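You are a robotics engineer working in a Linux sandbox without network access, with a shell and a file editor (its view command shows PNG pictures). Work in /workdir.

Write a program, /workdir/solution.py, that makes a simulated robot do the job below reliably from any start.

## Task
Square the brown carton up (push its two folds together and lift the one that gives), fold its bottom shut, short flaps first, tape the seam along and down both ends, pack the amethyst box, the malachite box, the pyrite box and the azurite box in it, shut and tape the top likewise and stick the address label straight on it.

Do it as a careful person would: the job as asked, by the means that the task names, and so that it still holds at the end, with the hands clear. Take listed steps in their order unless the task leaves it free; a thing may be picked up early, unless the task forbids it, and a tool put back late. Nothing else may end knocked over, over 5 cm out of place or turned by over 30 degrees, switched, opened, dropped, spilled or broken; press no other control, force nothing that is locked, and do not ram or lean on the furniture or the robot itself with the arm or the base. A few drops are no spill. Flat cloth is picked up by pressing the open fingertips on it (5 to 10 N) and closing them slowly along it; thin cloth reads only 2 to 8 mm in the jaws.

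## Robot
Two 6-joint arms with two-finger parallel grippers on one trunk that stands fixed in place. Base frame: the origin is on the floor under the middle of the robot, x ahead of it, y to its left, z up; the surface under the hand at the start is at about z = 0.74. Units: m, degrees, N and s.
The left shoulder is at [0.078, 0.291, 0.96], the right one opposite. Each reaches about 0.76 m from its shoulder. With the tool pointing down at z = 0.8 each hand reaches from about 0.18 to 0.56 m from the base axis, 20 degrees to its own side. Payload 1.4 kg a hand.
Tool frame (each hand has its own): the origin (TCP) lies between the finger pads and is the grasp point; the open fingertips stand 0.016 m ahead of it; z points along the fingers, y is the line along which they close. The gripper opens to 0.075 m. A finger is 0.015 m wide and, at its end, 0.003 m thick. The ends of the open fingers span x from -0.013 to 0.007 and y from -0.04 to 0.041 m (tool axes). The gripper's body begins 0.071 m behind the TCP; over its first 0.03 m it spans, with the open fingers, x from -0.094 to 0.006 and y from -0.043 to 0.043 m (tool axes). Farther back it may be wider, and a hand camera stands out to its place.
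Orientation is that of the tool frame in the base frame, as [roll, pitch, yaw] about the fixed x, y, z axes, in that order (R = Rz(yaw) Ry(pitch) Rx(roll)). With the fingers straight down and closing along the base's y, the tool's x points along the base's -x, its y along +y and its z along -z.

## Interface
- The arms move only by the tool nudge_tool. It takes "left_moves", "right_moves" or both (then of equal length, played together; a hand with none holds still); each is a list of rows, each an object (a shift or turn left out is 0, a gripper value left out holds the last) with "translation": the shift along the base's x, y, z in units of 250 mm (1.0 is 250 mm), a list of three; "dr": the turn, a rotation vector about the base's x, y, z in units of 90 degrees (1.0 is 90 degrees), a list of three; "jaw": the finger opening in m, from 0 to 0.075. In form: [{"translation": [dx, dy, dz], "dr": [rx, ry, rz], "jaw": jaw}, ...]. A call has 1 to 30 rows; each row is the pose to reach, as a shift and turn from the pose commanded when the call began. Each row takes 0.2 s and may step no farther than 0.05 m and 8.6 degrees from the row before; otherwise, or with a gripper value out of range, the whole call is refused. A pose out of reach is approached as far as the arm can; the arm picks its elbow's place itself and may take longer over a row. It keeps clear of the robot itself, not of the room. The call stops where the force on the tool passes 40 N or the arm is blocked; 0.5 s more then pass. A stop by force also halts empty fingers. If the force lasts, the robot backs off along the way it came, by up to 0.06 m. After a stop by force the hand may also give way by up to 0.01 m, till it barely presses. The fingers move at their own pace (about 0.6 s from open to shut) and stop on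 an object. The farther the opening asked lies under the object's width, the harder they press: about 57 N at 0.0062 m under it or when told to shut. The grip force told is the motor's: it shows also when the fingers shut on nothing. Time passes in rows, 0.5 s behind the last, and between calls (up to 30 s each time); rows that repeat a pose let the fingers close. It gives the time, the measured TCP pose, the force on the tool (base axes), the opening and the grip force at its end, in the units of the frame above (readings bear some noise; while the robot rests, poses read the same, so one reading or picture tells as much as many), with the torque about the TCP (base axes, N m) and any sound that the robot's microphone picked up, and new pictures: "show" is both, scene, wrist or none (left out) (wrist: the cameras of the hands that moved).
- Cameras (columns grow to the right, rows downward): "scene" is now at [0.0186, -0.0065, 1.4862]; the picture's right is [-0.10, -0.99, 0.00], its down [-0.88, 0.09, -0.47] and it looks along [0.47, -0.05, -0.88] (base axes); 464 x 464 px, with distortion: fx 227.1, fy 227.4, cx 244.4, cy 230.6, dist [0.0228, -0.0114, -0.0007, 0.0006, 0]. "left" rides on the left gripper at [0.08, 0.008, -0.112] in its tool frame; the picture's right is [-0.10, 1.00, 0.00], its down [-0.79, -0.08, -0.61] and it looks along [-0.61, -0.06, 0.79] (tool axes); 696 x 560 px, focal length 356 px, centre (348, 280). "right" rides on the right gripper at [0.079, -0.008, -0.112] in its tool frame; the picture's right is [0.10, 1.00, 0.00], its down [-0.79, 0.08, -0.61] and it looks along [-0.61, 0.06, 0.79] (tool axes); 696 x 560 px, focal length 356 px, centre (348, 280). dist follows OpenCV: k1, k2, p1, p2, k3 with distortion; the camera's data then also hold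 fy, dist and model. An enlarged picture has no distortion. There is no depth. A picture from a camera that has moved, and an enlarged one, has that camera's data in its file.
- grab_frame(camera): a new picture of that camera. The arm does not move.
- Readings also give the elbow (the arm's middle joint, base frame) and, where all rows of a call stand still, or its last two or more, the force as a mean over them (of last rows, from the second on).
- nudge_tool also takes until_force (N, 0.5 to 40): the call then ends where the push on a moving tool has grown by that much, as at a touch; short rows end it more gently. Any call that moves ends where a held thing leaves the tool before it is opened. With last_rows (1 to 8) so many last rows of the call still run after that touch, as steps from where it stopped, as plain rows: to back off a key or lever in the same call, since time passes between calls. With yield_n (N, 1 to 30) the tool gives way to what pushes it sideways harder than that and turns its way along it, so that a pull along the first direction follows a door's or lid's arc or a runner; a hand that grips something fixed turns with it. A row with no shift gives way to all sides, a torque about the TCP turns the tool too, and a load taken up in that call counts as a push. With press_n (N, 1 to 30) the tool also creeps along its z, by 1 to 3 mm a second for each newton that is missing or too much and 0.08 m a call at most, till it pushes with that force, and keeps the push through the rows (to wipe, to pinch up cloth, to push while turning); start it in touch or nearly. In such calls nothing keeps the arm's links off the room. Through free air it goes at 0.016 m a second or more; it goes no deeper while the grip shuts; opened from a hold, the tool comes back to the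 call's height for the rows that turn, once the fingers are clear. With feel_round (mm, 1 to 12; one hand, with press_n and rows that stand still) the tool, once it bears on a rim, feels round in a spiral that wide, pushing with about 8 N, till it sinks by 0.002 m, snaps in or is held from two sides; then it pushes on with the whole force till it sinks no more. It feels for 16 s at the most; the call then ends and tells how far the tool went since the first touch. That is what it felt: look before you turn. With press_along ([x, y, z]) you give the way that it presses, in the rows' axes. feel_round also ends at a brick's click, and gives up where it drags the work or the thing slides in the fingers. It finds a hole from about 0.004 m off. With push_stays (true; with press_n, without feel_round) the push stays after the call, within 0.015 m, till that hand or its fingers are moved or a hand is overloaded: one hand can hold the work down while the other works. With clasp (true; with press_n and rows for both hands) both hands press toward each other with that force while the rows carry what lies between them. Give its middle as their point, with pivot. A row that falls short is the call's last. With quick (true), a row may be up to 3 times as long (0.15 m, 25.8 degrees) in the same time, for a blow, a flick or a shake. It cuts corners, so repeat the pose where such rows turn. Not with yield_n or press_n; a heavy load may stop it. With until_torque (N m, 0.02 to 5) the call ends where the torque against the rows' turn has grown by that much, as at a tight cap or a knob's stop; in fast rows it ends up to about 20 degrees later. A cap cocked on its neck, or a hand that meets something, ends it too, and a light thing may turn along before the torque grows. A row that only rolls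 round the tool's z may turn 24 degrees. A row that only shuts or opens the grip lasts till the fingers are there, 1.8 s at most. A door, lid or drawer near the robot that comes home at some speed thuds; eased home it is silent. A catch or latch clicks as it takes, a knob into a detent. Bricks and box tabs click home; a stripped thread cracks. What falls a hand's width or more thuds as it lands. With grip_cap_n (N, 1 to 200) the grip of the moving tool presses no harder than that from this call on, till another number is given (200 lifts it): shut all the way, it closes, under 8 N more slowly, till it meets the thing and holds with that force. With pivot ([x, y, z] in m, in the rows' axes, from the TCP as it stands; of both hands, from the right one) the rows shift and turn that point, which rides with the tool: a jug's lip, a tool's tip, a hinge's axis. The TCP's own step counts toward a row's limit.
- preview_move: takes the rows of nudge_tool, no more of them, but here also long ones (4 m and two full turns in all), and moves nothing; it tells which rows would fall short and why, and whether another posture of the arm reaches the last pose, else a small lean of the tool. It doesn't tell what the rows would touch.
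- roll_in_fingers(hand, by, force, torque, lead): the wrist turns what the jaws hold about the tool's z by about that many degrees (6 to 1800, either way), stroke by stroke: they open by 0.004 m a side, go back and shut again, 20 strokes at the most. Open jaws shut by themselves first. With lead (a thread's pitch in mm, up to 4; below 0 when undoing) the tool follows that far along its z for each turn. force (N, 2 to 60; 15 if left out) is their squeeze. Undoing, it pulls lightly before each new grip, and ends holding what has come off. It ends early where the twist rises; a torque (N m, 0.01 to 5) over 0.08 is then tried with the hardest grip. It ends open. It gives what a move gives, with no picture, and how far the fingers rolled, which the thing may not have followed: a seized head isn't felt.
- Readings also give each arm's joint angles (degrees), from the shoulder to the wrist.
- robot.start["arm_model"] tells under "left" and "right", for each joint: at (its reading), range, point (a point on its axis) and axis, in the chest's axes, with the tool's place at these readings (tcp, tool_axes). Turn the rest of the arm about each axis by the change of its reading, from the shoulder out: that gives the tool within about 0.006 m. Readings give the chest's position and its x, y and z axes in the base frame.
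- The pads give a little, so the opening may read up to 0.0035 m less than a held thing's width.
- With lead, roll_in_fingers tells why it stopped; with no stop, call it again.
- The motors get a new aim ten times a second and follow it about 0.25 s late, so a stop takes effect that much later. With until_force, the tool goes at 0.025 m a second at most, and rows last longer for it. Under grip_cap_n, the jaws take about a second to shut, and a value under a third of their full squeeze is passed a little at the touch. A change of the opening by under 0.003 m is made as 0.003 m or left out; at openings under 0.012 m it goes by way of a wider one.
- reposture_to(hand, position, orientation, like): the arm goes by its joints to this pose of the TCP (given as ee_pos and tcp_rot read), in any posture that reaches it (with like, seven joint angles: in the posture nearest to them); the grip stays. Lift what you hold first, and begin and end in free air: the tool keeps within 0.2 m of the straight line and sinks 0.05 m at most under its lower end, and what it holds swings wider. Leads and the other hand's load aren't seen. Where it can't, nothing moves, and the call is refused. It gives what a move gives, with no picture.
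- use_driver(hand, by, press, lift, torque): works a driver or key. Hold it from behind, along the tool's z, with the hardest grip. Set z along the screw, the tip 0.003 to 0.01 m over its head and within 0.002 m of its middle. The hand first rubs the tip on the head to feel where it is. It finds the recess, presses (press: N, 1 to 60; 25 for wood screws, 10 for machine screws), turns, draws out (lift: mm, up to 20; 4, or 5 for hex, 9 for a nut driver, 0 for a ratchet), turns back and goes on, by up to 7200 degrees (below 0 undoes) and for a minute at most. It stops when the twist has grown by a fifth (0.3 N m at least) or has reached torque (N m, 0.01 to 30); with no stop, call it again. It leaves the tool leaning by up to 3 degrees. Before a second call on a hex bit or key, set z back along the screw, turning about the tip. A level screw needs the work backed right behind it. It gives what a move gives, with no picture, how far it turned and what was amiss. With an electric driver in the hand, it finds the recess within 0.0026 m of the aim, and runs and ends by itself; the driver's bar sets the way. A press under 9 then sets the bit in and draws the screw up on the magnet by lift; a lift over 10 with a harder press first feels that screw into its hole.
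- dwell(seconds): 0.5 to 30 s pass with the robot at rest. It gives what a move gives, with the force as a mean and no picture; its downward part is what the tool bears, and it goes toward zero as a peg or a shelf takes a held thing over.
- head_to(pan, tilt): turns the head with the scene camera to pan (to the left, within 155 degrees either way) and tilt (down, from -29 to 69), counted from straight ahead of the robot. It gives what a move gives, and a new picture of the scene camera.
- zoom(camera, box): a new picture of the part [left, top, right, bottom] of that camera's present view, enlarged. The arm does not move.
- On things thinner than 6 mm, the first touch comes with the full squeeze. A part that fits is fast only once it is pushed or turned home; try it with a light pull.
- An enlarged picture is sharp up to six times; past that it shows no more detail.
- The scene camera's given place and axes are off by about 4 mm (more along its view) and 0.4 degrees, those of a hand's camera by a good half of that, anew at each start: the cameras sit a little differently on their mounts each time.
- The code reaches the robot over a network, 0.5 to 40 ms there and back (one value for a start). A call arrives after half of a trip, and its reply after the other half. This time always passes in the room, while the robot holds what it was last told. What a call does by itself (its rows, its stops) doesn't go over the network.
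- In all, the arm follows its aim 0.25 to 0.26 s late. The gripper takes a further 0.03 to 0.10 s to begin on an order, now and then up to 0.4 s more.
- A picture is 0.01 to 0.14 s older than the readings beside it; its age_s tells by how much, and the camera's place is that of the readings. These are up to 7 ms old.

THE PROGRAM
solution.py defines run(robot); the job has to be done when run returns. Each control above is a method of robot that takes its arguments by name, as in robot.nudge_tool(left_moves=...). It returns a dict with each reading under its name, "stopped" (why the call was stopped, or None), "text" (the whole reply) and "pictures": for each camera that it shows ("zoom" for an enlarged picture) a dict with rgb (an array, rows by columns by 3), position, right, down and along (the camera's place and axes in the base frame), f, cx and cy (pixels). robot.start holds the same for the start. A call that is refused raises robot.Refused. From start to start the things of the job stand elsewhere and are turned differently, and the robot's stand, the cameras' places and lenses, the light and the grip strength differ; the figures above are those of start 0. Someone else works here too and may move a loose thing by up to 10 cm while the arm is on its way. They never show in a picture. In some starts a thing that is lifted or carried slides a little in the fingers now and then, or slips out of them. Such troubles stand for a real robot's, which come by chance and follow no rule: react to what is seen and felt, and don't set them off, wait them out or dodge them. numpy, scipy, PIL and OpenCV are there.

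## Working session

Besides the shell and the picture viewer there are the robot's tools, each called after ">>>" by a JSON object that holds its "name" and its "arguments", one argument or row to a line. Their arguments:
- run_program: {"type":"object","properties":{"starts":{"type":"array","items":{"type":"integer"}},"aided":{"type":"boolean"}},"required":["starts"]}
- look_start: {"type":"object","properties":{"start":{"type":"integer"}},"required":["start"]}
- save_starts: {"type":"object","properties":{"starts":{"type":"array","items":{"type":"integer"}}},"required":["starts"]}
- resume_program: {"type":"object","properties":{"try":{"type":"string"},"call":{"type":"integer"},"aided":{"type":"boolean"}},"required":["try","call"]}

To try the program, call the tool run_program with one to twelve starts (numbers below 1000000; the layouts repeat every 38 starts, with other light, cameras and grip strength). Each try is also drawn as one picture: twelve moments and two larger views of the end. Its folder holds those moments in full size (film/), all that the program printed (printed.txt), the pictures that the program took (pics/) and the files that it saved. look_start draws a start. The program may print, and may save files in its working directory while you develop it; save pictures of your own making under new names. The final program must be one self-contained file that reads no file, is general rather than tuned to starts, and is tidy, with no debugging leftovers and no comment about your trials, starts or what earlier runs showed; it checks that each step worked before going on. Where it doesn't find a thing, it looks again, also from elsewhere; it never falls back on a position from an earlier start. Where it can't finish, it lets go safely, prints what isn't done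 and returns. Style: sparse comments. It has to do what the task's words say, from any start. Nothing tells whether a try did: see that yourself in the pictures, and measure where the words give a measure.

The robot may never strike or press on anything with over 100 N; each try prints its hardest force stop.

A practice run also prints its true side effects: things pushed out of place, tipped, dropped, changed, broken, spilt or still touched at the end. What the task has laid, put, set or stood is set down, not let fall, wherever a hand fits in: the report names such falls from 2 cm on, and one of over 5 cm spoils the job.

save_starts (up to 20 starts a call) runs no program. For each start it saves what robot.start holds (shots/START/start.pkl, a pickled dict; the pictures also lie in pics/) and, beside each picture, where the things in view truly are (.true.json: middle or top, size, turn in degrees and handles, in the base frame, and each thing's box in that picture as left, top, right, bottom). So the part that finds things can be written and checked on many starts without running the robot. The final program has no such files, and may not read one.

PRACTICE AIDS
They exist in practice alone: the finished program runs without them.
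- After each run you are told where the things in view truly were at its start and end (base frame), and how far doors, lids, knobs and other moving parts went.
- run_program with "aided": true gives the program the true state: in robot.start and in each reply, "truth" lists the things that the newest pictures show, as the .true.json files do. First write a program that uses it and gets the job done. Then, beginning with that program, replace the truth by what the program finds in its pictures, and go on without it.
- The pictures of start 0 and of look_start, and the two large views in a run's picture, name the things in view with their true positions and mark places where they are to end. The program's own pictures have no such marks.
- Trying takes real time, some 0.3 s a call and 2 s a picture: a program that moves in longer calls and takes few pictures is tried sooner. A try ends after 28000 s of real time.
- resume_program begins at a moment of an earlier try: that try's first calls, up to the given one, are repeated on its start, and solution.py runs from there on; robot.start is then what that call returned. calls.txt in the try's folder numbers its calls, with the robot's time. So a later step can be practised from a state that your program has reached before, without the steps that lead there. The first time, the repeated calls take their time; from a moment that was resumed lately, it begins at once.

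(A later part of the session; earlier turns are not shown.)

```bash
cd /workdir && cat src/f_open.py src/g_flaps.py
```

```text
# ------------------------------------------------------ opening the carton

class Folds:
    """Fingertips at both folds of the flat carton.

    It only gives to a push between its two layers. At the fold that stays, closed tips on the table meet that
    height; at the other, the hand leans with its fingers a little apart, one on the table and one at the fold.
    """
    JAW = 0.012

    def __init__(self, bot, carton, along, lean=26):
        self.bot, self.carton, self.along, self.lean = bot, carton, along, lean
        self.stay, self.lift = ('right', 'left') if carton.turned else ('left', 'right')
        self.side = SIDE[self.stay]
        self.across = carton.right * self.side
        self.foot = carton.place((along, 0, TABLE)) - self.across * 0.175
        self.at = {self.stay: vec(-0.003, -0.003 * self.side, 0.016), self.lift: vec(-0.003, (self.JAW / 2 + 0.003) * self.side, 0.016)}
        self.floor = {self.stay: 0.003, self.lift: 0.008}

    def points(self, angle, out=0.0):
        fold = self.foot + self.across * (0.21 + 0.14 * cos(angle) + out) + UP * 0.14 * sin(angle)
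        return {self.stay: self.foot - self.across * out + UP * self.floor[self.stay], self.lift: fold + UP * self.floor[self.lift]}

    def pose(self, hand, P, side, force):
        return self.bot.pose(hand, P, down(self.carton.yaw, 0, -side * SIDE[hand]), self.JAW * (hand == self.lift), self.at[hand], force)

    def goal(self, angle, force=0.0, out=0.0, up=0.0, bear=0.0):
        P = self.points(angle, out)
        push = unit(P[self.stay] - P[self.lift]) * force - UP * bear * 0.6 * (angle == 0)
        return {self.stay: self.pose(self.stay, P[self.stay] + UP * up, np.interp(angle, (30, 80), (26, 34)), self.across * force - UP * bear),
                self.lift: self.pose(self.lift, P[self.lift] + UP * up, self.lean, push)}

    def corner(self, angle, force, up=0.0):
        """The lifting hand alone, bearing down on its fold once that is past square."""
        push = -(UP + self.across * 0.35 * (angle < 125)) * force
        return {self.lift: self.pose(self.lift, self.points(angle)[self.lift] + UP * up, np.interp(angle, (92, 125), (self.lean, 12)), push)}

    def span(self):
        return np.linalg.norm(self.bot.point('left', self.at['left']) - self.bot.point('right', self.at['right']))

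    def reach(self):
        return least_room(self.goal(0, out=0.02, up=0.04), self.goal(0, 8, bear=5), self.goal(6, 21, bear=5), self.goal(92, 4),
                          self.goal(92, out=0.025, up=0.02), self.corner(120, 6), self.corner(138, 6))


def between(a, b, t):
    return replace(a, centre=a.centre + (b.centre - a.centre) * t, yaw=a.yaw + (b.yaw - a.yaw) * t)


def opened(flat):
    return replace(flat, centre=flat.centre + flat.right * (0.07 if flat.turned else -0.07), stance='lying')


def plan_folds(job):
    """Where the flat is best opened, and the balls that fill the room which this takes."""
    bot, flat, fixed = job.bot, job.carton, job.blocks(job.carton, *job.boxes.values())
    side = -1 if flat.turned else 1
    ideal = job.spot + vec(0.02, -0.03 - 0.07 * side, 0)
    rim = dots(rectangle(0.118, 0.177, TABLE + 0.005), 0.025)[0]
    leaning = np.array([(x, (0.18 + d) * side, TABLE + d) for x in np.linspace(-0.118, 0.118, 9) for d in (0.015, 0.033, 0.055, 0.075)])

    def rate(there, along):
        folds = Folds(bot, there, along)
        clasp = Clasp(opened(there).middle + there.ahead * -0.026 * side, there.yaw, -22 if side > 0 else 6).goal(bot, out=0.025, up=0.03)
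        card = np.vstack([between(flat, there, t).place(rim) for t in (0.35, 0.7, 1)] + [there.place(leaning)])
        middles, radii = bot.sweep(folds.goal(0, out=0.02))
        balls = np.vstack([middles, card]), np.r_[radii, np.full(len(card), -0.006)]
        reach = min(folds.reach(), least_room(clasp) + 4)
        cost = (sum(gap(*balls, box.blocks()) < 0.012 for box in job.boxes.values())
                + 300 * max(0, 0.016 - gap(*balls, fixed)) + 0.3 * max(0, 10 - reach) + max(0, 4 - reach)
                + 100 * max(0, job.table_from + 0.07 - min(there.centre[0], folds.foot[0] + 0.045))
                + 4 * apart(there.centre, ideal) + 0.01 * abs(there.yaw) + 3 * abs(along) + 0.4 * (there is not flat))
        return cost, folds, balls
    places = [flat] + [replace(flat, centre=ideal + vec(x, y, 0), yaw=yaw) for x in np.arange(-0.08, 0.061, 0.02)
                       for y in np.arange(-0.1, 0.101, 0.02) for yaw in (-12, 0, 12)]
    return min((rate(there, along) for there in places for along in (-0.035, 0)), key=lambda r: r[0])[1:]


def on_flat(bot, flat, force=np.zeros(3), up=0.0):
    """Closed fingertips on top of the flat carton."""
    goal = {}
    for h, s in SIDE.items():
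        P = flat.place((-0.03, 0.075 * s, TABLE + 0.013 + up))
        more = np.clip((apart(P, (0.06, 0.3 * s)) - 0.45) * 8, 0, 1)
        lean = np.interp(P[0], (0.29, 0.38), (-12, 8)) + 12 * more
        goal[h] = bot.pose(h, P, down(0, lean, -(22 + 6 * more) * s), 0, vec(0, 0, 0.016), force)
    return goal


def slide_flat(job, there):
    bot, flat = job.bot, job.carton
    job.travel(on_flat(bot, flat, up=0.03))
    bot.settle(*HANDS)
    press = -UP * 4
    drag = press + (there.centre - flat.centre) / max(apart(there.centre, flat.centre), 0.02) * 3.5
    bot.go(on_flat(bot, flat), on_flat(bot, flat, press), step=0.008)
    bot.go(*[on_flat(bot, between(flat, there, t), drag) for t in np.linspace(0, 1, 5)], step=0.01)
    bot.go(on_flat(bot, there, press / 2), on_flat(bot, there), on_flat(bot, there, up=0.04), step=0.01)
    job.carton = there


def come_to_folds(job):
    """Makes room, slides the flat to its place and brings the hands over its folds."""
    for _ in range(4):
        folds, balls = plan_folds(job)
        if clear_boxes(job, balls):
            continue
        for _ in range(3):
            if job.carton.differs(folds.carton, 0.009, 4):
                slide_flat(job, folds.carton)
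            job.travel(folds.goal(0, out=0.02, up=0.06))
            job.bot.settle(*HANDS)
            job.carton, score = fit(job.look(level(job.carton.centre, 0.76), 0.55), job.carton, 0.04, 10)
            if score < 0.42 or not job.carton.differs(folds.carton, 0.011, 5):
                break
        if score >= 0.42 and job.boxes_stay():
            return Folds(job.bot, job.carton, folds.along, (26, 24, 28, 22, 27)[job.attempt % 5])
        job.look_round()
    raise Trouble('there is no room to open the carton')


def push_open(job):
    bot, folds = job.bot, come_to_folds(job)
    stay, lift = folds.stay, folds.lift

    def give_up(why, *angles):
        bot.go(*[folds.goal(a, 6, bear=2) for a in angles], folds.goal(0), folds.goal(0, out=0.015), step=0.012)
        raise Trouble(why)
    bot.go(folds.goal(0, out=0.02, up=0.012), hold=1)
    bot.go(folds.goal(0, out=0.02, up=-0.008), step=0.007)
    felt = {h: bot.point(h, folds.at[h])[2] - TABLE for h in HANDS}
    if any(felt[h] > folds.floor[h] + 0.007 + 0.002 * job.attempt for h in HANDS):
        raise Trouble('something lies under the fingers')
    folds.floor = felt
    bot.go(folds.goal(0, 2, bear=2.5), folds.goal(0, 5, bear=3), folds.goal(0, 8, bear=5), step=0.008)
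    flat = folds.span()
    for angle, force, bear in ((5, 14, 5), (6, 20 + min(job.attempt, 3), 5), (16, 17, 4), (30, 12, 3), (45, 8, 2)):
        if folds.span() < 0.312 - 0.0005 * angle:
            give_up('a finger slipped off its fold')
        bot.go(folds.goal(angle, force, bear=bear), step=0.012, turn=4)
    if flat - folds.span() < 0.012:
        give_up('the carton did not open', 30, 15, 0)
    bot.go(*[folds.goal(angle, force, bear=2) for angle, force in ((60, 6), (75, 5), (92, 4))], step=0.012, turn=4)
    job.expect(opened(job.carton))

    # Leaned well past square for a while, the creases spring back to square.
    corner = folds.corner
    bot.go(corner(94, 9), step=0.01, hold=2)
    bot.go({stay: folds.goal(92, out=0.012)[stay]}, {stay: folds.goal(92, out=0.025, up=0.05)[stay]})
    job.park(stay)
    bot.go(corner(105, 8), corner(120, 6), corner(132, 6), corner(138, 6), step=0.012)
    bot.wait(10)
    bot.go(corner(125, 3), corner(110, 0, 0.002), corner(95, 0, 0.004), corner(85, 0, 0.008), corner(80, 0, 0.05), step=0.012)


def square_up(job):
    if job.carton.stance == 'flat':
        push_open(job)
    job.park()
    job.see_carton()


@dataclass(frozen=True, eq=False)
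class Clasp:
    """Closed fingertips on both end walls.

    pitch turns the hands about the line between them. The right one is set off by askew and the left one
    against it, so that their push shears the carton.
    """
    point: np.ndarray
    yaw: float
    pitch: float = 0.0
    askew: tuple = (0, 0, 0)

    def goal(self, bot, force=0.0, out=0.0, up=0.0, bear=0.0):
        goal, turn = {}, rot(UP, self.yaw)
        for h, s in SIDE.items():
            P = self.point + turn @ (EY * (LENGTH / 2 + 0.0025 + out) - self.askew) * s + UP * up
            goal[h] = bot.pose(h, P, turn @ rot(EY, self.pitch) @ down(0, 0, -32 * s), 0, vec(0, -0.003 * s, 0.015),
                               turn @ EY * -s * force + UP * bear)
        return goal

    def reach(self, bot):
        return least_room(self.goal(bot, out=0.035, up=0.03), self.goal(bot, out=0.025), self.goal(bot, 3.5))


def best_pitch(bot, *cartons):
    return max((-14, -6, -22, 2, 10), key=lambda pitch: min(8, *(Clasp(each.middle, each.yaw, pitch).reach(bot) for each in cartons)))


def take_by_ends(job, grip, force, **how):
    """Clasps the carton at a point that is counted from its middle."""
    def clasp():
        return Clasp(job.carton.middle + rot(UP, job.carton.yaw) @ grip, job.carton.yaw, **how)
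    bot = job.bot
    job.hover(lambda: clasp().goal(bot, out=0.025), 0.03)
    bot.go(clasp().goal(bot, out=0.02))
    bot.settle(*HANDS)
    bot.go(clasp().goal(bot), clasp().goal(bot, force), step=0.008)
    return clasp()


def let_go(bot, clasp):
    bot.go(clasp.goal(bot), clasp.goal(bot, out=0.025), step=0.01)
    bot.go(clasp.goal(bot, out=0.035, up=0.03))


def lay_down(job):
    """Tips the standing carton ahead on to its far wall.

    The wrists turn just as fast as it rises on its edge, so it is all one whether it turns with them or swings between
    the fingertips.
    """
    bot, force = job.bot, 3.5
    there = replace(job.carton, centre=job.spot + EX * max(0.025, job.table_from + 0.135 - job.spot[0]), yaw=0, skew=0,
                    stance='lying', turned=False)
    grip = vec(-0.028, 0, -0.007 if job.carton.flaps[NEAR] > 45 else 0.004)
    end = there.middle + rot(EY, 90) @ grip
    edge = level(there.middle - EX * (WALL / 2 + FLAP), TABLE)

    def arc(angle):
        return edge + rot(EY, angle - 90) @ (end - edge)

    def utmost(point, yaw, pitches):
        fine = [p for p in pitches if least_room(Clasp(point, yaw, p).goal(bot, out=0.03, up=0.03)) > 4]
        return fine[0] if fine else pitches[-1]
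    first = utmost(job.carton.middle + rot(UP, job.carton.yaw) @ grip, job.carton.yaw, np.arange(-39, -10, 3))
    turn = min(57, utmost(end, 0, np.arange(21, 0, -3)) - first)
    start = take_by_ends(job, grip, force, pitch=first)
    # With its heavy end swinging under, the shut carton may go all the way round.
    job.expect(there, *[replace(there, stance='upright', flaps=UNFOLDED)] * (there.flaps[NEAR] > 45))
    rise = [Clasp(level(start.point + (arc(46) - start.point) * t, arc(min(turn * t, 42))[2] + 0.01), start.yaw * (1 - t), first + turn * t)
            for t in np.linspace(0, 1, 9)[1:]]
    bot.go(*[clasp.goal(bot, force, bear=0.25) for clasp in rise], step=0.008, turn=4)
    roll = [Clasp(P, 0, first + turn) for P in (arc(46), arc(58), arc(72) - UP * 0.003, end + UP * 0.018, end - vec(0.025, 0, 0.003))]
    for clasp in roll:
        bot.go(clasp.goal(bot, force, bear=-0.5), step=0.008)
    let_go(bot, roll[-1])
    job.recognise()
    if job.carton.stance == 'bottom up':
        raise Trouble('the carton did not tip over')


def raise_up(job, **state):
    """Stands the lying carton on its far end, holding it by the upper flap at its near end."""
    bot, there = job.bot, replace(job.carton, centre=job.spot, yaw=0, skew=0, **state)
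    lead, sag, aslant = 25, 0.02, np.interp(job.spot[0], (0.38, 0.45), (-45, -57))
    corner = vec(there.middle[2] - TABLE, 0, -(WIDTH + CARD) / 2)

    def hold(angle, up=0.0, back=0.0, jaw=None):
        """Up to the hand's own lead the carton rises on its edge; from there on it hangs free."""
        t, lying = max(0, (angle - lead) / (90 - lead)), job.carton
        tipped = lying.middle + rot(UP, lying.yaw) @ (corner - rot(EY, min(angle, lead)) @ corner)
        middle = level(tipped + (there.middle - tipped) * t, TABLE - (rot(EY, angle) @ corner)[2] + sag + up)
        turn = rot(UP, lying.yaw * (1 - t))
        R = turn @ rot(EY, max(angle, lead)) @ frame(heading(aslant), UP)
        return {'left': bot.pose('left', middle + turn @ rot(EY, angle) @ vec(-0.088, 0.025, WIDTH / 2) - R[:, 2] * back, R, jaw)}
    job.hover(lambda: hold(0, back=0.08, jaw=0.075), 0)
    bot.go(hold(0, -0.008, 0.05))
    bot.settle('left')
    bot.go(hold(0, -0.012), step=0.012)
    bot.grip('left', 0, rows=7, grip_cap_n=9)
    job.expect(there)
    bot.go(hold(lead / 3), hold(lead * 2 / 3), hold(lead), step=0.008)
    if not 0.0005 < bot.grip('left', 0, grip_cap_n=30) < 0.008:
        raise Trouble('the flap is not in the fingers')
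    for angles in ((lead, 40, 50), (60, 70), (80,)):
        bot.go(*[hold(a, 0.016) for a in angles], step=0.01, turn=4)
    bot.go(hold(92, 0.006), hold(90, -0.018), step=0.006, turn=4, hold=1)
    bot.go(hold(90, -0.018, jaw=0.03), hold=3)
    bot.go(hold(90, -0.012, 0.065), step=0.012)
    job.recognise()
    if job.carton.stance == 'lying':
        raise Trouble('the carton does not stand')


def stand_up(job):
    """A carton that lay with its bottom away from the robot needs two more quarter turns."""
    while job.carton.stance == 'lying' or job.carton.turned:
        if job.carton.stance == 'lying':
            raise_up(job, stance='bottom up')
        else:
            lay_down(job)
    straighten(job)


def turn_upright(job):
    if job.carton.stance == 'bottom up':
        straighten(job)
        lay_down(job)
    if job.carton.stance == 'lying':
        raise_up(job, stance='upright', flaps=UNFOLDED)


def straighten(job, yaw=0.0, within=7.0):
    """Slides the standing carton back to the work spot, and square, where it has drifted."""
    for _ in range(3):
        skew = job.carton.skew
        if not job.carton.differs(Thing(job.spot, yaw), 0.018, within) and -5 < skew < 12:
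            return
        askew = EX * (0.018 if skew < -3 else 0.005 * (job.carton.stance == 'bottom up' and skew < 6))
        moved = replace(job.carton, centre=job.spot, yaw=yaw, skew=0)
        pitch = best_pitch(job.bot, job.carton, moved)
        take_by_ends(job, np.zeros(3), 3, pitch=pitch, askew=askew)
        job.carton, there = moved, Clasp(moved.middle, yaw, pitch, askew)
        job.bot.go(there.goal(job.bot, 3), step=0.01, turn=3)
        let_go(job.bot, there)
        job.see_carton()


def cheeks(bot, M, yaw, force=0.0, out=0.0):
    """Closed fingertips on both long walls, for any yaw from 0 to -180."""
    def through(*values):
        return np.interp(-yaw, (0, 90, 180), values)
    more = max(0, M[0] - 0.39) * 250
    axes = {'left': down(through(0, -10, 0), through(22, 18, 25 + more), through(-33, -35, -47)),
            'right': down(0, through(5 + more, 10, 22), 33)}
    return {h: bot.pose(h, M - heading(yaw) * SIDE[h] * (WIDTH / 2 + 0.008 + out) - UP * 0.018, axes[h], 0,
                        force=heading(yaw) * SIDE[h] * force) for h in HANDS}


def turn_round(job):
    """Turns the shut carton till its taped end is on the left."""
    bot = job.bot

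    def taped_yaw():
        pic = job.see_carton()
        return job.carton.yaw - 180 * (not seam_is_taped(pic, job.carton, (0.07, 0.09)))
    if job.attempt and wrap(taped_yaw() + 90) < -50:
        return straighten(job)
    yaw = wrap(taped_yaw() + 90) - 90 if job.attempt else job.carton.yaw
    job.hover(lambda: cheeks(bot, job.carton.at(), yaw + wrap(job.carton.yaw - yaw, 180), out=0.025), 0.045)
    M, yaw = job.carton.at(), yaw + wrap(job.carton.yaw - yaw, 180)
    there = level(job.spot, M[2])
    bot.go(cheeks(bot, M, yaw, out=0.025))
    bot.settle(*HANDS)
    job.carton = replace(job.carton, yaw=90)
    job.expect(replace(job.carton, centre=job.spot, yaw=2))
    bot.go(cheeks(bot, M, yaw), cheeks(bot, M, yaw, 3), step=0.012)
    bot.go(*[cheeks(bot, M + (there - M) * t, yaw + (-196 - yaw) * t, 3) for t in np.linspace(0, 1, 30)[1:]], turn=7)
    free = cheeks(bot, there, -196, out=0.02)
    bot.go(free, {h: raised(pose, 0.045) for h, pose in free.items()}, step=0.015)
    job.park()
    job.recognise()
    if abs(wrap(taped_yaw() + 180)) > 40:
        raise Trouble('the carton did not turn round')
    straighten(job)


# ------------------------------------------------------------------- flaps

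def short_flaps(bot, carton, angle, force):
    """The inner fingertip of each open hand on its short flap."""
    goal, reach = {}, np.interp(angle, (30, 80), (0.056, 0.046))
    for h in HANDS:
        s = SIDE[h]
        inward = carton.right * s
        way, push = inward * sin(angle) + UP * cos(angle), inward * cos(angle) - UP * sin(angle)
        R = down(carton.yaw, 14, -s * np.interp(angle, (30, 110), (24, 4)))
        goal[h] = bot.pose(h, carton.at(-s * LENGTH / 2, -0.022, -0.004) + way * reach - push * 0.006, R, 0.075,
                           vec(-0.003, -s * 0.039, 0.013), push * force)
    return goal


def fold_short_flaps(job):
    """Folds both in and nips each to its wall for a while, which sets the crease so far that they stay down."""
    bot = job.bot
    straighten(job)
    job.hover(lambda: short_flaps(bot, job.carton, -25, 0), 0.03)
    carton = job.carton
    job.expect(replace(carton, flaps=TUCKED))

    def nip(depth, jaw, force):
        return {h: bot.pose(h, carton.at(-SIDE[h] * 0.102, -0.022, -depth), down(carton.yaw, 14, -4 * SIDE[h]), jaw, force=-UP * force)
                for h in HANDS}
    bot.go(short_flaps(bot, carton, -20, 0))
    bot.settle(*HANDS)
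    bot.go(*[short_flaps(bot, carton, a, f) for a, f in ((-5, 0), (5, 2), (20, 3.5), (40, 4), (60, 4.5), (80, 4.5), (100, 4), (125, 4))], step=0.01)
    for jaw in (0.055, 0.03, 0.014):
        bot.go(nip(0.036, jaw, 2), hold=2, grip_cap_n=12)
    bot.wait(12)
    bot.go(nip(0.03, 0.075, 1), hold=3)
    bot.go(*[short_flaps(bot, carton, a, 0) for a in (110, 90, 70)], step=0.008)
    bot.go({h: bot.shifted(h, UP * 0.06) for h in HANDS})
    job.park()
    pic = job.see_carton()
    if any(flap_stands(pic, job.carton, k) for k in (LEFT, RIGHT)):
        raise Trouble('a short flap is not down')


@dataclass(frozen=True)
class Pinch:
    """A hand's hold on the side edge of a long flap: near is 1 for the near flap, -1 for the far one.

    slant: how steeply the fingers come down along the upright flap. flip: which of them is inside.
    """
    hand: str
    near: int
    slant: float
    flip: int

    def pose(self, bot, carton, angle, back=0.0, jaw=None, lead=0.0):
        """lead rolls the hand farther than the flap."""
        s, inward = SIDE[self.hand], carton.ahead * self.near
        way, led = (inward * sin(a) + UP * cos(a) for a in (angle, angle + lead))
        R = frame(carton.right * s * cos(self.slant) - led * sin(self.slant), np.cross(led, carton.right) * self.flip)
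        return bot.pose(self.hand, carton.at(-s * 0.084, -self.near * WIDTH / 2) + way * 0.05 - R[:, 2] * back, R, jaw)

    def margin(self, bot, carton, blocks):
        goals = [{self.hand: self.pose(bot, carton, angle, back, 0.04, lead)}
                 for angle, back, lead in ((0, 0.05, 10), (0, 0, 10), (45, 0.05, 0), (78, 0, 8))]
        reach = least_room(*goals)
        return reach if reach < 0 else min(reach, 1000 * gap(*bot.sweep(*goals), blocks))


def best_pinches(job, carton):
    """A pinch for each hand, and the least margin of the two."""
    blocks, plans = job.blocks(job.carton) + [TABLE_TOP], []
    for near in (1, -1):
        rated = [max(((pinch.margin(job.bot, carton, blocks) - pinch.slant / 30, pinch) for pinch in
                      (Pinch(h, near * s, slant, flip) for slant in range(0, 51, 5) for flip in (1, -1))), key=lambda r: r[0])
                 for h, s in SIDE.items()]
        plans.append((min(margin for margin, _ in rated), [pinch for _, pinch in rated]))
    return max(plans, key=lambda plan: plan[0])


def fold_long_flaps(job):
    """Rolls them in with the wrists and holds them, which leaves them half shut."""
    bot = job.bot
    margin, pinches = best_pinches(job, job.carton)
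    if margin < 4:
        straighten(job, max(range(-20, 21, 5), key=lambda yaw: best_pinches(job, replace(job.carton, centre=job.spot, yaw=yaw))[0]), 3)
        margin, pinches = best_pinches(job, job.carton)
    print('   pinch', round(margin, 1), [(p.near, p.slant, p.flip) for p in pinches])

    def standing(pic):
        return [pinch for pinch in pinches if flap_stands(pic, job.carton, NEAR if pinch.near > 0 else FAR)]

    def goal(*where, **how):
        return {pinch.hand: pinch.pose(bot, job.carton, *where, **how) for pinch in pinches}
    pinches = standing(job.see_carton()) if job.attempt else pinches
    if pinches:
        job.hover(lambda: goal(0, 0.05, 0.04, 10), 0)
        bot.go(goal(0, 0.035, lead=10))
        bot.settle(*goal(0))
        bot.go(goal(0, lead=10), step=0.01)
        bot.settle(*goal(0))
        job.expect(replace(job.carton, flaps=AJAR))
        bot.go(goal(0, jaw=0.0015, lead=10), hold=6, grip_cap_n=200)
        for angle in (10, 30, 50, 65, 78):
            bot.go(goal(angle - 5, lead=8), goal(angle, lead=8), step=0.008, turn=4)
        bot.wait(15)
        bot.go(goal(65), goal(55), goal(45), step=0.008, turn=4)
        bot.go(goal(45, jaw=0.02), hold=3)
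        bot.go(goal(45, 0.05), step=0.012)
        job.park()
    if standing(job.see_carton(flaps=AJAR)):
        raise Trouble('a long flap still stands up')
```

```bash
cd /workdir && cat src/h_boxes.py src/i_tape.py
```

```text
# ------------------------------------------------------------------- boxes

GRIP_AT = vec(0, 0, 0.008)
GRIP_Z = TABLE + BOX[2] - 0.006
PACKING_YAW = 30


@dataclass(frozen=True)
class Grip:
    """A way to take a box; turn is counted from fingers that close across its width."""
    hand: str
    turn: float
    lean: float = 0.0
    side: float = 0.0

    @property
    def span(self):
        return BOX[1] if self.turn % 180 == 0 else BOX[0]

    def pose(self, bot, box, back=0.0, jaw=None, force=None):
        R = down(box.yaw + self.turn, self.lean, self.side)
        return bot.pose(self.hand, box.place(UP * GRIP_Z) - unit(R[:, 2] - UP) * back, R, jaw, GRIP_AT, force)

    def margin(self, bot, box, blocks):
        """Above 0 where the hand can reach the box so and keeps clear of the blocks."""
        goals = [{self.hand: self.pose(bot, box, back, min(self.span + 0.022, 0.075))} for back in (0, 0.055)]
        reach = least_room(*goals)
        return reach - 100 if reach < 0 else min(reach - 5, 1000 * gap(*bot.sweep(*goals), blocks) - 6)

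    def merit(self, bot, box, blocks):
        return min(self.margin(bot, box, blocks), 4) - abs(self.lean) / 15 - abs(self.side) / 8 - (self.hand == 'right') - (self.span > 0.05)


PACKING_GRIPS = [Grip('left', turn, lean) for turn in (0, 180) for lean in (0, 8, -8)]
OTHER_GRIPS = [Grip(hand, turn, lean, side) for hand in HANDS for turn in (0, 180, 90, -90)
               for lean in (0, 15, -15, 30, -30, 42) for side in (0, 12, -12, 22, -22)]


def take_box(job, name, grips):
    """Lifts a box, with the hand's own camera for the last of the way; gives the grip."""
    bot = job.bot
    for _ in range(3):
        box = job.boxes[name]
        grip = max(grips, key=lambda g: g.merit(bot, box, job.blocks(box)))
        hand, jaw = grip.hand, min(grip.span + 0.022, 0.075)
        if grip.margin(bot, box, job.blocks(box)) < -12:
            raise Trouble(f'the {name} box cannot be reached')
        job.park(*(h for h in HANDS if h != hand))
        job.travel({hand: grip.pose(bot, box, 0.055, jaw)})
        bot.settle(hand)
        pic = job.look_from(hand)
        seen, score = fit(pic, box, 0.022, 12, 0.012)
        if score > 0.55 and shows_box(pic, name, seen):
            break
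        job.look_round()
    else:
        raise Trouble(f'the {name} box does not stay put')
    bot.go({hand: grip.pose(bot, seen, 0.028, jaw)})
    bot.settle(hand)
    bot.go({hand: grip.pose(bot, seen, 0, jaw)}, step=0.01)
    bot.settle(hand)
    bot.grip(hand, 0, rows=7, grip_cap_n=12)
    if abs(bot.width(hand) - grip.span) > 0.007:
        bot.grip(hand, jaw)
        raise Trouble(f'the {name} box is not in the fingers')
    R = grip.pose(bot, seen)[1]
    corners = np.array([(x, y, z) for x in (-0.02, 0.02) for y in (-0.011, 0.011) for z in (-0.013, -0.003)])
    bot.load[hand] = (np.column_stack([corners @ rot(UP, seen.yaw).T @ R + GRIP_AT, np.full(8, 0.014)]),)
    del job.boxes[name]
    job.held_box = seen, grip
    bot.go({hand: grip.pose(bot, seen, 0.055)}, step=0.012)
    return grip


def check_held(job, grip):
    if abs(job.bot.width(grip.hand) - grip.span) > 0.007:
        raise Trouble('a box slipped from the fingers')


def plan_move(job, name, balls):
    """A place for a box where it is out of the way and easy to take, and a grip that brings it there."""
    bot, box = job.bot, job.boxes[name]
    near, crowded = job.blocks(box), job.blocks(box) + room_for_work(job)
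    pic = job.look((0.4, 0.2, TABLE), 0.7)
    plain = cv2.blur(((np.abs(pic.light) < 0.55) & (np.abs(pic.yellow - 0.35) < 0.2)).astype(np.float32), (3, 3))
    patch = np.array([(x, y, TABLE) for x in np.linspace(-0.04, 0.04, 7) for y in np.linspace(-0.04, 0.04, 7)])

    def cost(trial):
        nearest = min(distance(trial.centre, other) for other in (job.label, job.gun, *job.boxes.values()) if other is not box)
        if trial.centre[0] < job.table_from + 0.05 or nearest < 0.055 or distance(trial.centre, job.carton) < 0.04:
            return np.inf
        seen = trial.place(patch)[pic.shows(trial.place(patch), job.blocks())]
        return (apart(trial.centre, (0.36, 0.2)) + 2 * max(0, 0.085 - nearest) + in_the_way(job, trial, balls, crowded, 0.008)
                + (1 - pic.sample(plain, seen).mean() if len(seen) > 20 else 0.2))
    places = [Box(vec(x, y, 0), yaw) for x in np.arange(0.22, 0.55, 0.025) for y in np.arange(-0.05, 0.43, 0.025) for yaw in (0, -45)]
    places = sorted(((cost(trial), trial) for trial in places), key=lambda rated: rated[0])
    plans = []
    for grip in sorted(OTHER_GRIPS, key=lambda g: -g.merit(bot, box, near))[:8]:
        fits = ((price, there) for price, trial in places if price < np.inf
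                for there in (trial, replace(trial, yaw=trial.yaw + 180)) if grip.margin(bot, there, near) > 0)
        price, there = next(fits, (np.inf, None))
        plans.append((price - 0.05 * grip.merit(bot, box, near), there, grip))
    price, there, grip = min(plans, key=lambda plan: plan[0])
    if there is None:
        raise Trouble(f'there is no free place for the {name} box')
    return there, grip


def room_for_work(job):
    return Carton(job.spot, PACKING_YAW, 'upright').blocks()


def in_the_way(job, box, balls, blocks, spare=0.0):
    return (gap(*balls, box.blocks()) < 0.012 + spare or distance(job.spot, box) < 0.145 + spare
            or max(grip.margin(job.bot, box, blocks) for grip in PACKING_GRIPS) < spare * 400)


def put_box(job, there, grip):
    bot, hand = job.bot, grip.hand
    job.travel({hand: grip.pose(bot, there, 0.055)}, pace=0.025)
    check_held(job, grip)
    bot.go({hand: grip.pose(bot, there, 0.012)}, {hand: grip.pose(bot, there, 0, force=-UP * 3)}, step=0.008)
    bot.load[hand] = ()
    bot.grip(hand, min(grip.span + 0.02, 0.075))
    bot.go({hand: grip.pose(bot, there, 0.06)}, step=0.015)


def clear_boxes(job, balls=(np.zeros((1, 3)), 0.0)):
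    """Moves the boxes that lie in the way, or where they could not be taken for packing; tells whether there were any."""
    moved = False
    for name in sorted(job.boxes, key=lambda n: apart(job.boxes[n].centre, (0.06, 0.3))):
        if in_the_way(job, job.boxes[name], balls, job.label.blocks() + room_for_work(job)):
            job.park()
            there, grip = plan_move(job, name, balls)
            put_box(job, there, take_box(job, name, [grip]))
            job.boxes[name], moved = there, True
    if moved:
        job.look_round()
    return moved


# Row, and how far to the right a box goes down and is let go: the second of a row slides up to the first.
# So all keep to the middle, where the short flaps don't reach.
SLOTS = ((-1, 0.022, 0.022), (-1, -0.05, -0.028), (1, 0.022, 0.022), (1, -0.05, -0.028))


def stow_pose(bot, grip, carton, row, right, outward, height):
    """The left hand with its camera outside the nearer long wall, leaning only as far as its reach asks."""
    P = carton.at(right, outward * row, height - carton.hinge)
    for side in range(0, 29, 2):
        pose = bot.pose('left', P, rot(carton.ahead, -side) @ down(carton.yaw - 90 * (1 + row), grip.lean), None, GRIP_AT)
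        if room('left', pose) > 6:
            break
    return {'left': pose}


def stow(job, grip, row, first, last):
    bot = job.bot
    rest, over = GRIP_Z + 0.008, (-0.015, 0.012, 0.96)

    def path(carton, *points):
        return [stow_pose(bot, grip, carton, row, *point) for point in points]

    def rise(carton, right):
        bot.go(*path(carton, (right, 0.037, 0.81), (right, 0.035, 0.85), (right / 2, 0.022, 0.895), over), step=0.015)
    for _ in range(3):
        job.travel(path(job.carton, over)[0], pace=0.025)
        bot.settle('left')
        check_held(job, grip)
        seen, score = fit_rim(job.look_from('left'), job.carton)
        print('   stow', round(score, 2), mm(rot(UP, -seen.yaw) @ (seen.centre - job.carton.centre)), round(seen.yaw - job.carton.yaw))
        if score > 0.28:
            bot.go(*path(seen, (first / 2, 0.012, 0.925), (first, 0.022, 0.895), (first, 0.036, 0.855)), step=0.015)
            bot.settle('left')
            bot.go(*path(seen, (first, 0.038, 0.82), (first, 0.037, rest + 0.013)), step=0.008, hold=1)
            print('   at', mm(rot(UP, -seen.yaw) @ (bot.point('left', GRIP_AT) - seen.centre)))
            if bot.point('left', GRIP_AT)[2] - seen.centre[2] < rest + 0.026:
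                break
            rise(seen, first)
        job.park('left')
        job.see_carton()
    else:
        raise Trouble('a box does not go into the carton')
    bot.go(*path(seen, (last, 0.036, rest + 0.013), (last, 0.036, rest - 0.003)), step=0.006)
    print('   at', mm(rot(UP, -seen.yaw) @ (bot.point('left', GRIP_AT) - seen.centre)))
    check_held(job, grip)
    bot.load['left'] = ()
    bot.grip('left', BOX[1] + 0.007, rows=5)
    rise(seen, last)
    return job.look_from('left'), seen


def pack(job):
    straighten(job, PACKING_YAW)
    job.look_round()
    while job.boxes:
        margins = {name: max(grip.margin(job.bot, box, job.blocks(box)) for grip in PACKING_GRIPS) for name, box in job.boxes.items()}
        name = max(margins, key=margins.get)
        if margins[name] < -3 and clear_boxes(job):
            continue
        close = stow(job, take_box(job, name, PACKING_GRIPS), *SLOTS[len(job.packed)])
        print('   in', inside(job.bot))
        job.park()
        if not (lies_inside(job.see_carton(), job.carton, name) or lies_inside(*close, name)):
            raise Trouble(f'the {name} box is not in the carton')
        job.packed.append(name)


# -------------------------------------------------------------------- tape

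GUN_WEIGHT, GUN_BALANCE = UP * 4.5, vec(0.02, -0.005, -0.003)
GUN_BALLS = np.array([(*(ROLL + heading(a) * 0.028), 0.028) for a in range(0, 360, 60)]
                     + [(0.105, -0.025, 0, 0.028), (0.135, -0.04, 0, 0.028), (0.14, -0.005, 0, 0.028)]
                     + [(x, -0.017, 0, 0.015) for x in (-0.14, -0.11)])


@dataclass(frozen=True, eq=False)
class GunGrip:
    """Where the right hand holds the handle, and its axes, in those of the gun."""
    at: np.ndarray
    axes: np.ndarray

    def pose(self, bot, origin, G, jaw=None, push=None):
        """Without a push the table bears the gun."""
        P, R = origin + G @ self.at, G @ self.axes
        if push is None:
            return {'right': bot.pose('right', P, R, jaw, np.zeros(3))}
        torque = np.cross(G @ (ROLLER - self.at), push) + np.cross(G @ (GUN_BALANCE - self.at), GUN_WEIGHT)
        return {'right': bot.pose('right', P, R, jaw, np.zeros(3), push + GUN_WEIGHT, torque)}

    def over(self, bot, gun, up=0.0, jaw=None, held=False):
        return self.pose(bot, gun.place(UP * (GUN_Z + up)), rot(UP, gun.yaw), jaw, np.zeros(3) if held else None)

    def reach(self, bot, gun):
        return least_room(self.over(bot, gun), self.over(bot, gun, 0.06), self.over(bot, gun, 0.05, held=True))

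    def margin(self, job, gun):
        blocks = [TABLE_TOP, *gun.blocks()[1:], *job.blocks(job.gun)]
        return min(self.reach(job.bot, gun), 10, 1000 * gap(*job.bot.sweep(self.over(job.bot, gun, jaw=0.06)), blocks) + 12)

    def in_hand(self, point):
        return (point - self.at) @ self.axes


# The wrist can bring the gun to the carton only with the second grip, and it takes that only on a gun that points well to the left.
CARRYING = [GunGrip(vec(along, -0.017, 0), down(0, lean, side) @ rot(UP, turn)) for side in (0, 15, -15) for along in (-0.07, -0.09)
            for turn in (0, 180) for lean in (20, 8, 32, -4, 44, -16, -28)]
WORKING = GunGrip(vec(-0.055, -0.017, 0), down(0, 12) @ rot(UP, 180))


def take_gun(job, grip):
    bot = job.bot
    for _ in range(3):
        job.travel(grip.over(bot, job.gun, 0.06, 0.06))
        bot.settle('right')
        seen, score = fit(job.look_from('right'), job.gun, 0.022, 10, 0.012)
        print('   gun', round(score, 2), mm(seen.centre - job.gun.centre), round(seen.yaw - job.gun.yaw))
        if score > 0.4:
            break
        job.look_round()
    else:
        raise Trouble('the tape gun does not stay put')
    bot.go(grip.over(bot, seen, 0.025))
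    bot.settle('right')
    bot.go(grip.over(bot, seen), step=0.012)
    if abs(bot.grip('right', 0, rows=6, grip_cap_n=200) - 0.021) > 0.005:
        bot.grip('right', 0.06)
        raise Trouble('the tape gun is not in the fingers')
    job.gun, job.gun_grip = None, grip
    bot.load['right'] = (np.column_stack([grip.in_hand(GUN_BALLS[:, :3]), GUN_BALLS[:, 3]]),)
    bot.go(grip.over(bot, seen, 0.005, held=True), grip.over(bot, seen, 0.03, held=True), step=0.015)


def put_gun(job, there):
    bot, grip = job.bot, job.gun_grip
    job.travel(grip.over(bot, there, 0.03, held=True), pace=0.03)
    bot.go(grip.over(bot, there, 0.002, held=True), grip.over(bot, there), step=0.008)
    bot.load['right'] = ()
    job.gun, job.gun_grip = there, None
    bot.grip('right', 0.06)
    bot.go(grip.over(bot, there, 0.06), step=0.02)


def move_gun(job, there):
    """Where no grip serves both places, it turns the gun as far as one can and takes it anew."""
    for _ in range(3):
        stops = [replace(there, yaw=there.yaw + part * wrap(job.gun.yaw - there.yaw)) for part in (0, 0.3, 0.5, 0.7, 0.9)]
        grips = [(grip.margin(job, job.gun), grip) for grip in CARRYING]
        for stop in stops:
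            margin, grip = max(((min(margin, grip.margin(job, stop)), grip) for margin, grip in grips), key=lambda rated: rated[0])
            if margin > 2:
                break
        else:
            raise Trouble('the tape gun is out of reach')
        take_gun(job, grip)
        put_gun(job, stop)
        if stop is stops[0]:
            return
    raise Trouble('the tape gun cannot be brought round')


def gun_stand(job):
    """Where the gun lies between its uses."""
    def cost(gun):
        return (max(0, 12 - WORKING.reach(job.bot, gun)) + max(0, 12 - CARRYING[0].reach(job.bot, gun)) + 0.02 * gun.yaw
                + 200 * max(0, 0.26 - distance(job.spot, gun)) + 300 * max(0, job.table_from + 0.08 - gun.centre[0])
                + 10 * apart(gun.centre, job.gun_home.centre))
    return min((Gun(vec(x, y, 0), yaw) for x in np.arange(0.38, 0.57, 0.03) for y in np.arange(-0.53, -0.35, 0.03)
                for yaw in (42, 50, 60)), key=cost)


def rolling(bot, carton, right, up, push=np.zeros(3), off=np.zeros(3)):
    """The gun head down, its roller at this place in the plane of the seam."""
    G = rot(carton.ahead, 5) @ np.column_stack([-UP, carton.right, -carton.ahead])
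    return WORKING.pose(bot, carton.at(right, 0, up) + off - G @ ROLLER, G, push=push)


def holding(bot, carton, up, jaw, force):
    """The left hand with a finger on each long flap."""
    return {'left': bot.pose('left', carton.at(-0.01, 0, up), down(carton.yaw - 90, 40), jaw, vec(-0.003, 0, 0.015), force)}


def find_bias(job, pic, end, seen):
    """What the roller is off its reading: a light touch on the seam tells its height, and the picture the rest."""
    bot, heights = job.bot, []
    for up in np.arange(0.05, -0.03, -0.007):
        bot.go(rolling(bot, job.carton, 0.05, up, off=end - seen))
        heights.append(bot.point('right', WORKING.in_hand(ROLLER))[2])
        if len(heights) > 3 and heights[-3] - heights[-1] < 0.004:
            bot.go(rolling(bot, job.carton, 0.055, up + 0.04, off=end - seen))
            print('   touch', mm(np.array(heights) - job.carton.hinge))
            return end - pic.point(pic.pixel(seen), end[2] - heights[-1] + job.carton.hinge + CARD + ROLLER_RADIUS)
    raise Trouble('the roller does not meet the carton')


def stroke(job):
    """Rolls out to the right end, then up its wall and along the seam past the middle."""
    bot = job.bot
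    wall, top = LENGTH / 2 + 0.0025 + ROLLER_RADIUS, CARD + ROLLER_RADIUS
    job.travel(rolling(bot, job.carton, 0.21, 0.05), pace=0.03)
    job.see_carton()
    bot.go(rolling(bot, job.carton, 0.17, -0.03))
    end = bot.point('right', WORKING.in_hand(ROLLER + UP * 0.025))
    pic = job.look(end, 0.2)
    seen = find_roller(pic, end)
    if seen is None:
        raise Trouble('the roller of the tape gun is not to be seen')

    job.travel(holding(bot, job.carton, 0.08, 0.075, np.zeros(3)))
    bot.settle('left')
    bot.go(*[holding(bot, job.carton, up, jaw, -UP * force) for up, jaw, force in
             ((0.04, 0.075, 0), (0.034, 0.062, 6), (0.024, 0.048, 11), (0.012, 0.038, 13), (0.002, 0.036, 17))], step=0.008, hold=1)
    job.see_carton(flaps=SHUT)
    carton, lag = job.carton, np.zeros(3)
    bot.go(rolling(bot, carton, 0.16, 0.055))
    bias = find_bias(job, pic, end, seen)
    print('   roller', mm(end - seen), mm(bias))

    def miss(right, up):
        return carton.at(right, 0, up) + bias - bot.point('right', WORKING.in_hand(ROLLER))

    def gun(right, up, inward=0.0, downward=0.0):
        return rolling(bot, carton, right, up, -carton.right * inward - UP * downward, bias + lag)

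    def both(right, up, inward=0.0, downward=0.0):
        return {**gun(right, up, inward, downward), **holding(bot, carton, 0.002, 0.036, carton.right * inward - UP * 17)}

    def bring(right, up):
        for _ in range(3):
            bot.go(both(right, up), step=0.015)
            if np.linalg.norm(miss(right, up)) < 0.005:
                break
            lag[:] = np.clip(lag + miss(right, up), -0.03, 0.03)
        lag[:] = carton.ahead * (lag @ carton.ahead)

    def set_on(right):
        bring(right, top + 0.014)
        bot.go(both(right, top), both(right, top, 0, 7), step=0.008, hold=1)
    set_on(0.07)
    bot.go(both(0.112, top, 0, 7), both(wall + 0.012, 0, 0, 2), step=0.006)
    bring(wall + 0.015, -0.046)
    bot.go(both(wall, -0.046), both(wall, -0.046, 6.5), step=0.008, hold=1)
    bot.go(both(wall, -0.002, 6.5), step=0.005, hold=1)
    bot.go(both(wall + 0.004, 0), both(wall, top + 0.024), step=0.01)
    set_on(0.08)
    bot.go(both(0.03, top, 1, 7.5), step=0.006)
    bot.go(holding(bot, carton, 0.004, 0.036, -UP * 8), holding(bot, carton, 0.01, 0.036, np.zeros(3)),
           holding(bot, carton, 0.04, 0.036, np.zeros(3)), step=0.015)
    job.park('left')
    bot.go(gun(-0.045, top, 0, 7.5), step=0.006)
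    bot.go(gun(-0.04, top), gun(-0.02, top + 0.04), step=0.012)
    bot.go(gun(0.2, 0.06))


def end_is_taped(job):
    bot, carton = job.bot, job.carton
    job.travel({'right': bot.pose('right', carton.at(0.115, 0, 0.045), down(carton.yaw + 90, 25), 0.075)})
    bot.settle('right')
    close = job.look_from('right')
    job.park()
    pic = job.see_carton()
    return wall_is_taped(close, job.carton) and seam_is_taped(pic, job.carton, np.arange(-0.01, 0.096, 0.015))


def tape_end(job):
    stand = gun_stand(job)
    straighten(job)
    job.park('left')
    if job.gun.differs(stand, 0.04, 20) or WORKING.reach(job.bot, job.gun) < 3:
        move_gun(job, stand)
    take_gun(job, WORKING)
    stroke(job)
    put_gun(job, stand)
    if not end_is_taped(job):
        raise Trouble('the tape did not take')


def return_gun(job):
    job.gun = job.find('tape gun', find_gun, job.gun, 0.4)
    if job.gun.differs(job.gun_home, 0.02, 10):
        move_gun(job, job.gun_home)
        job.park()
        job.gun = job.find('tape gun', find_gun, job.gun, 0.4)
    if job.gun.differs(job.gun_home, 0.03, 18):
        raise Trouble('the tape gun is not back in its place')
```

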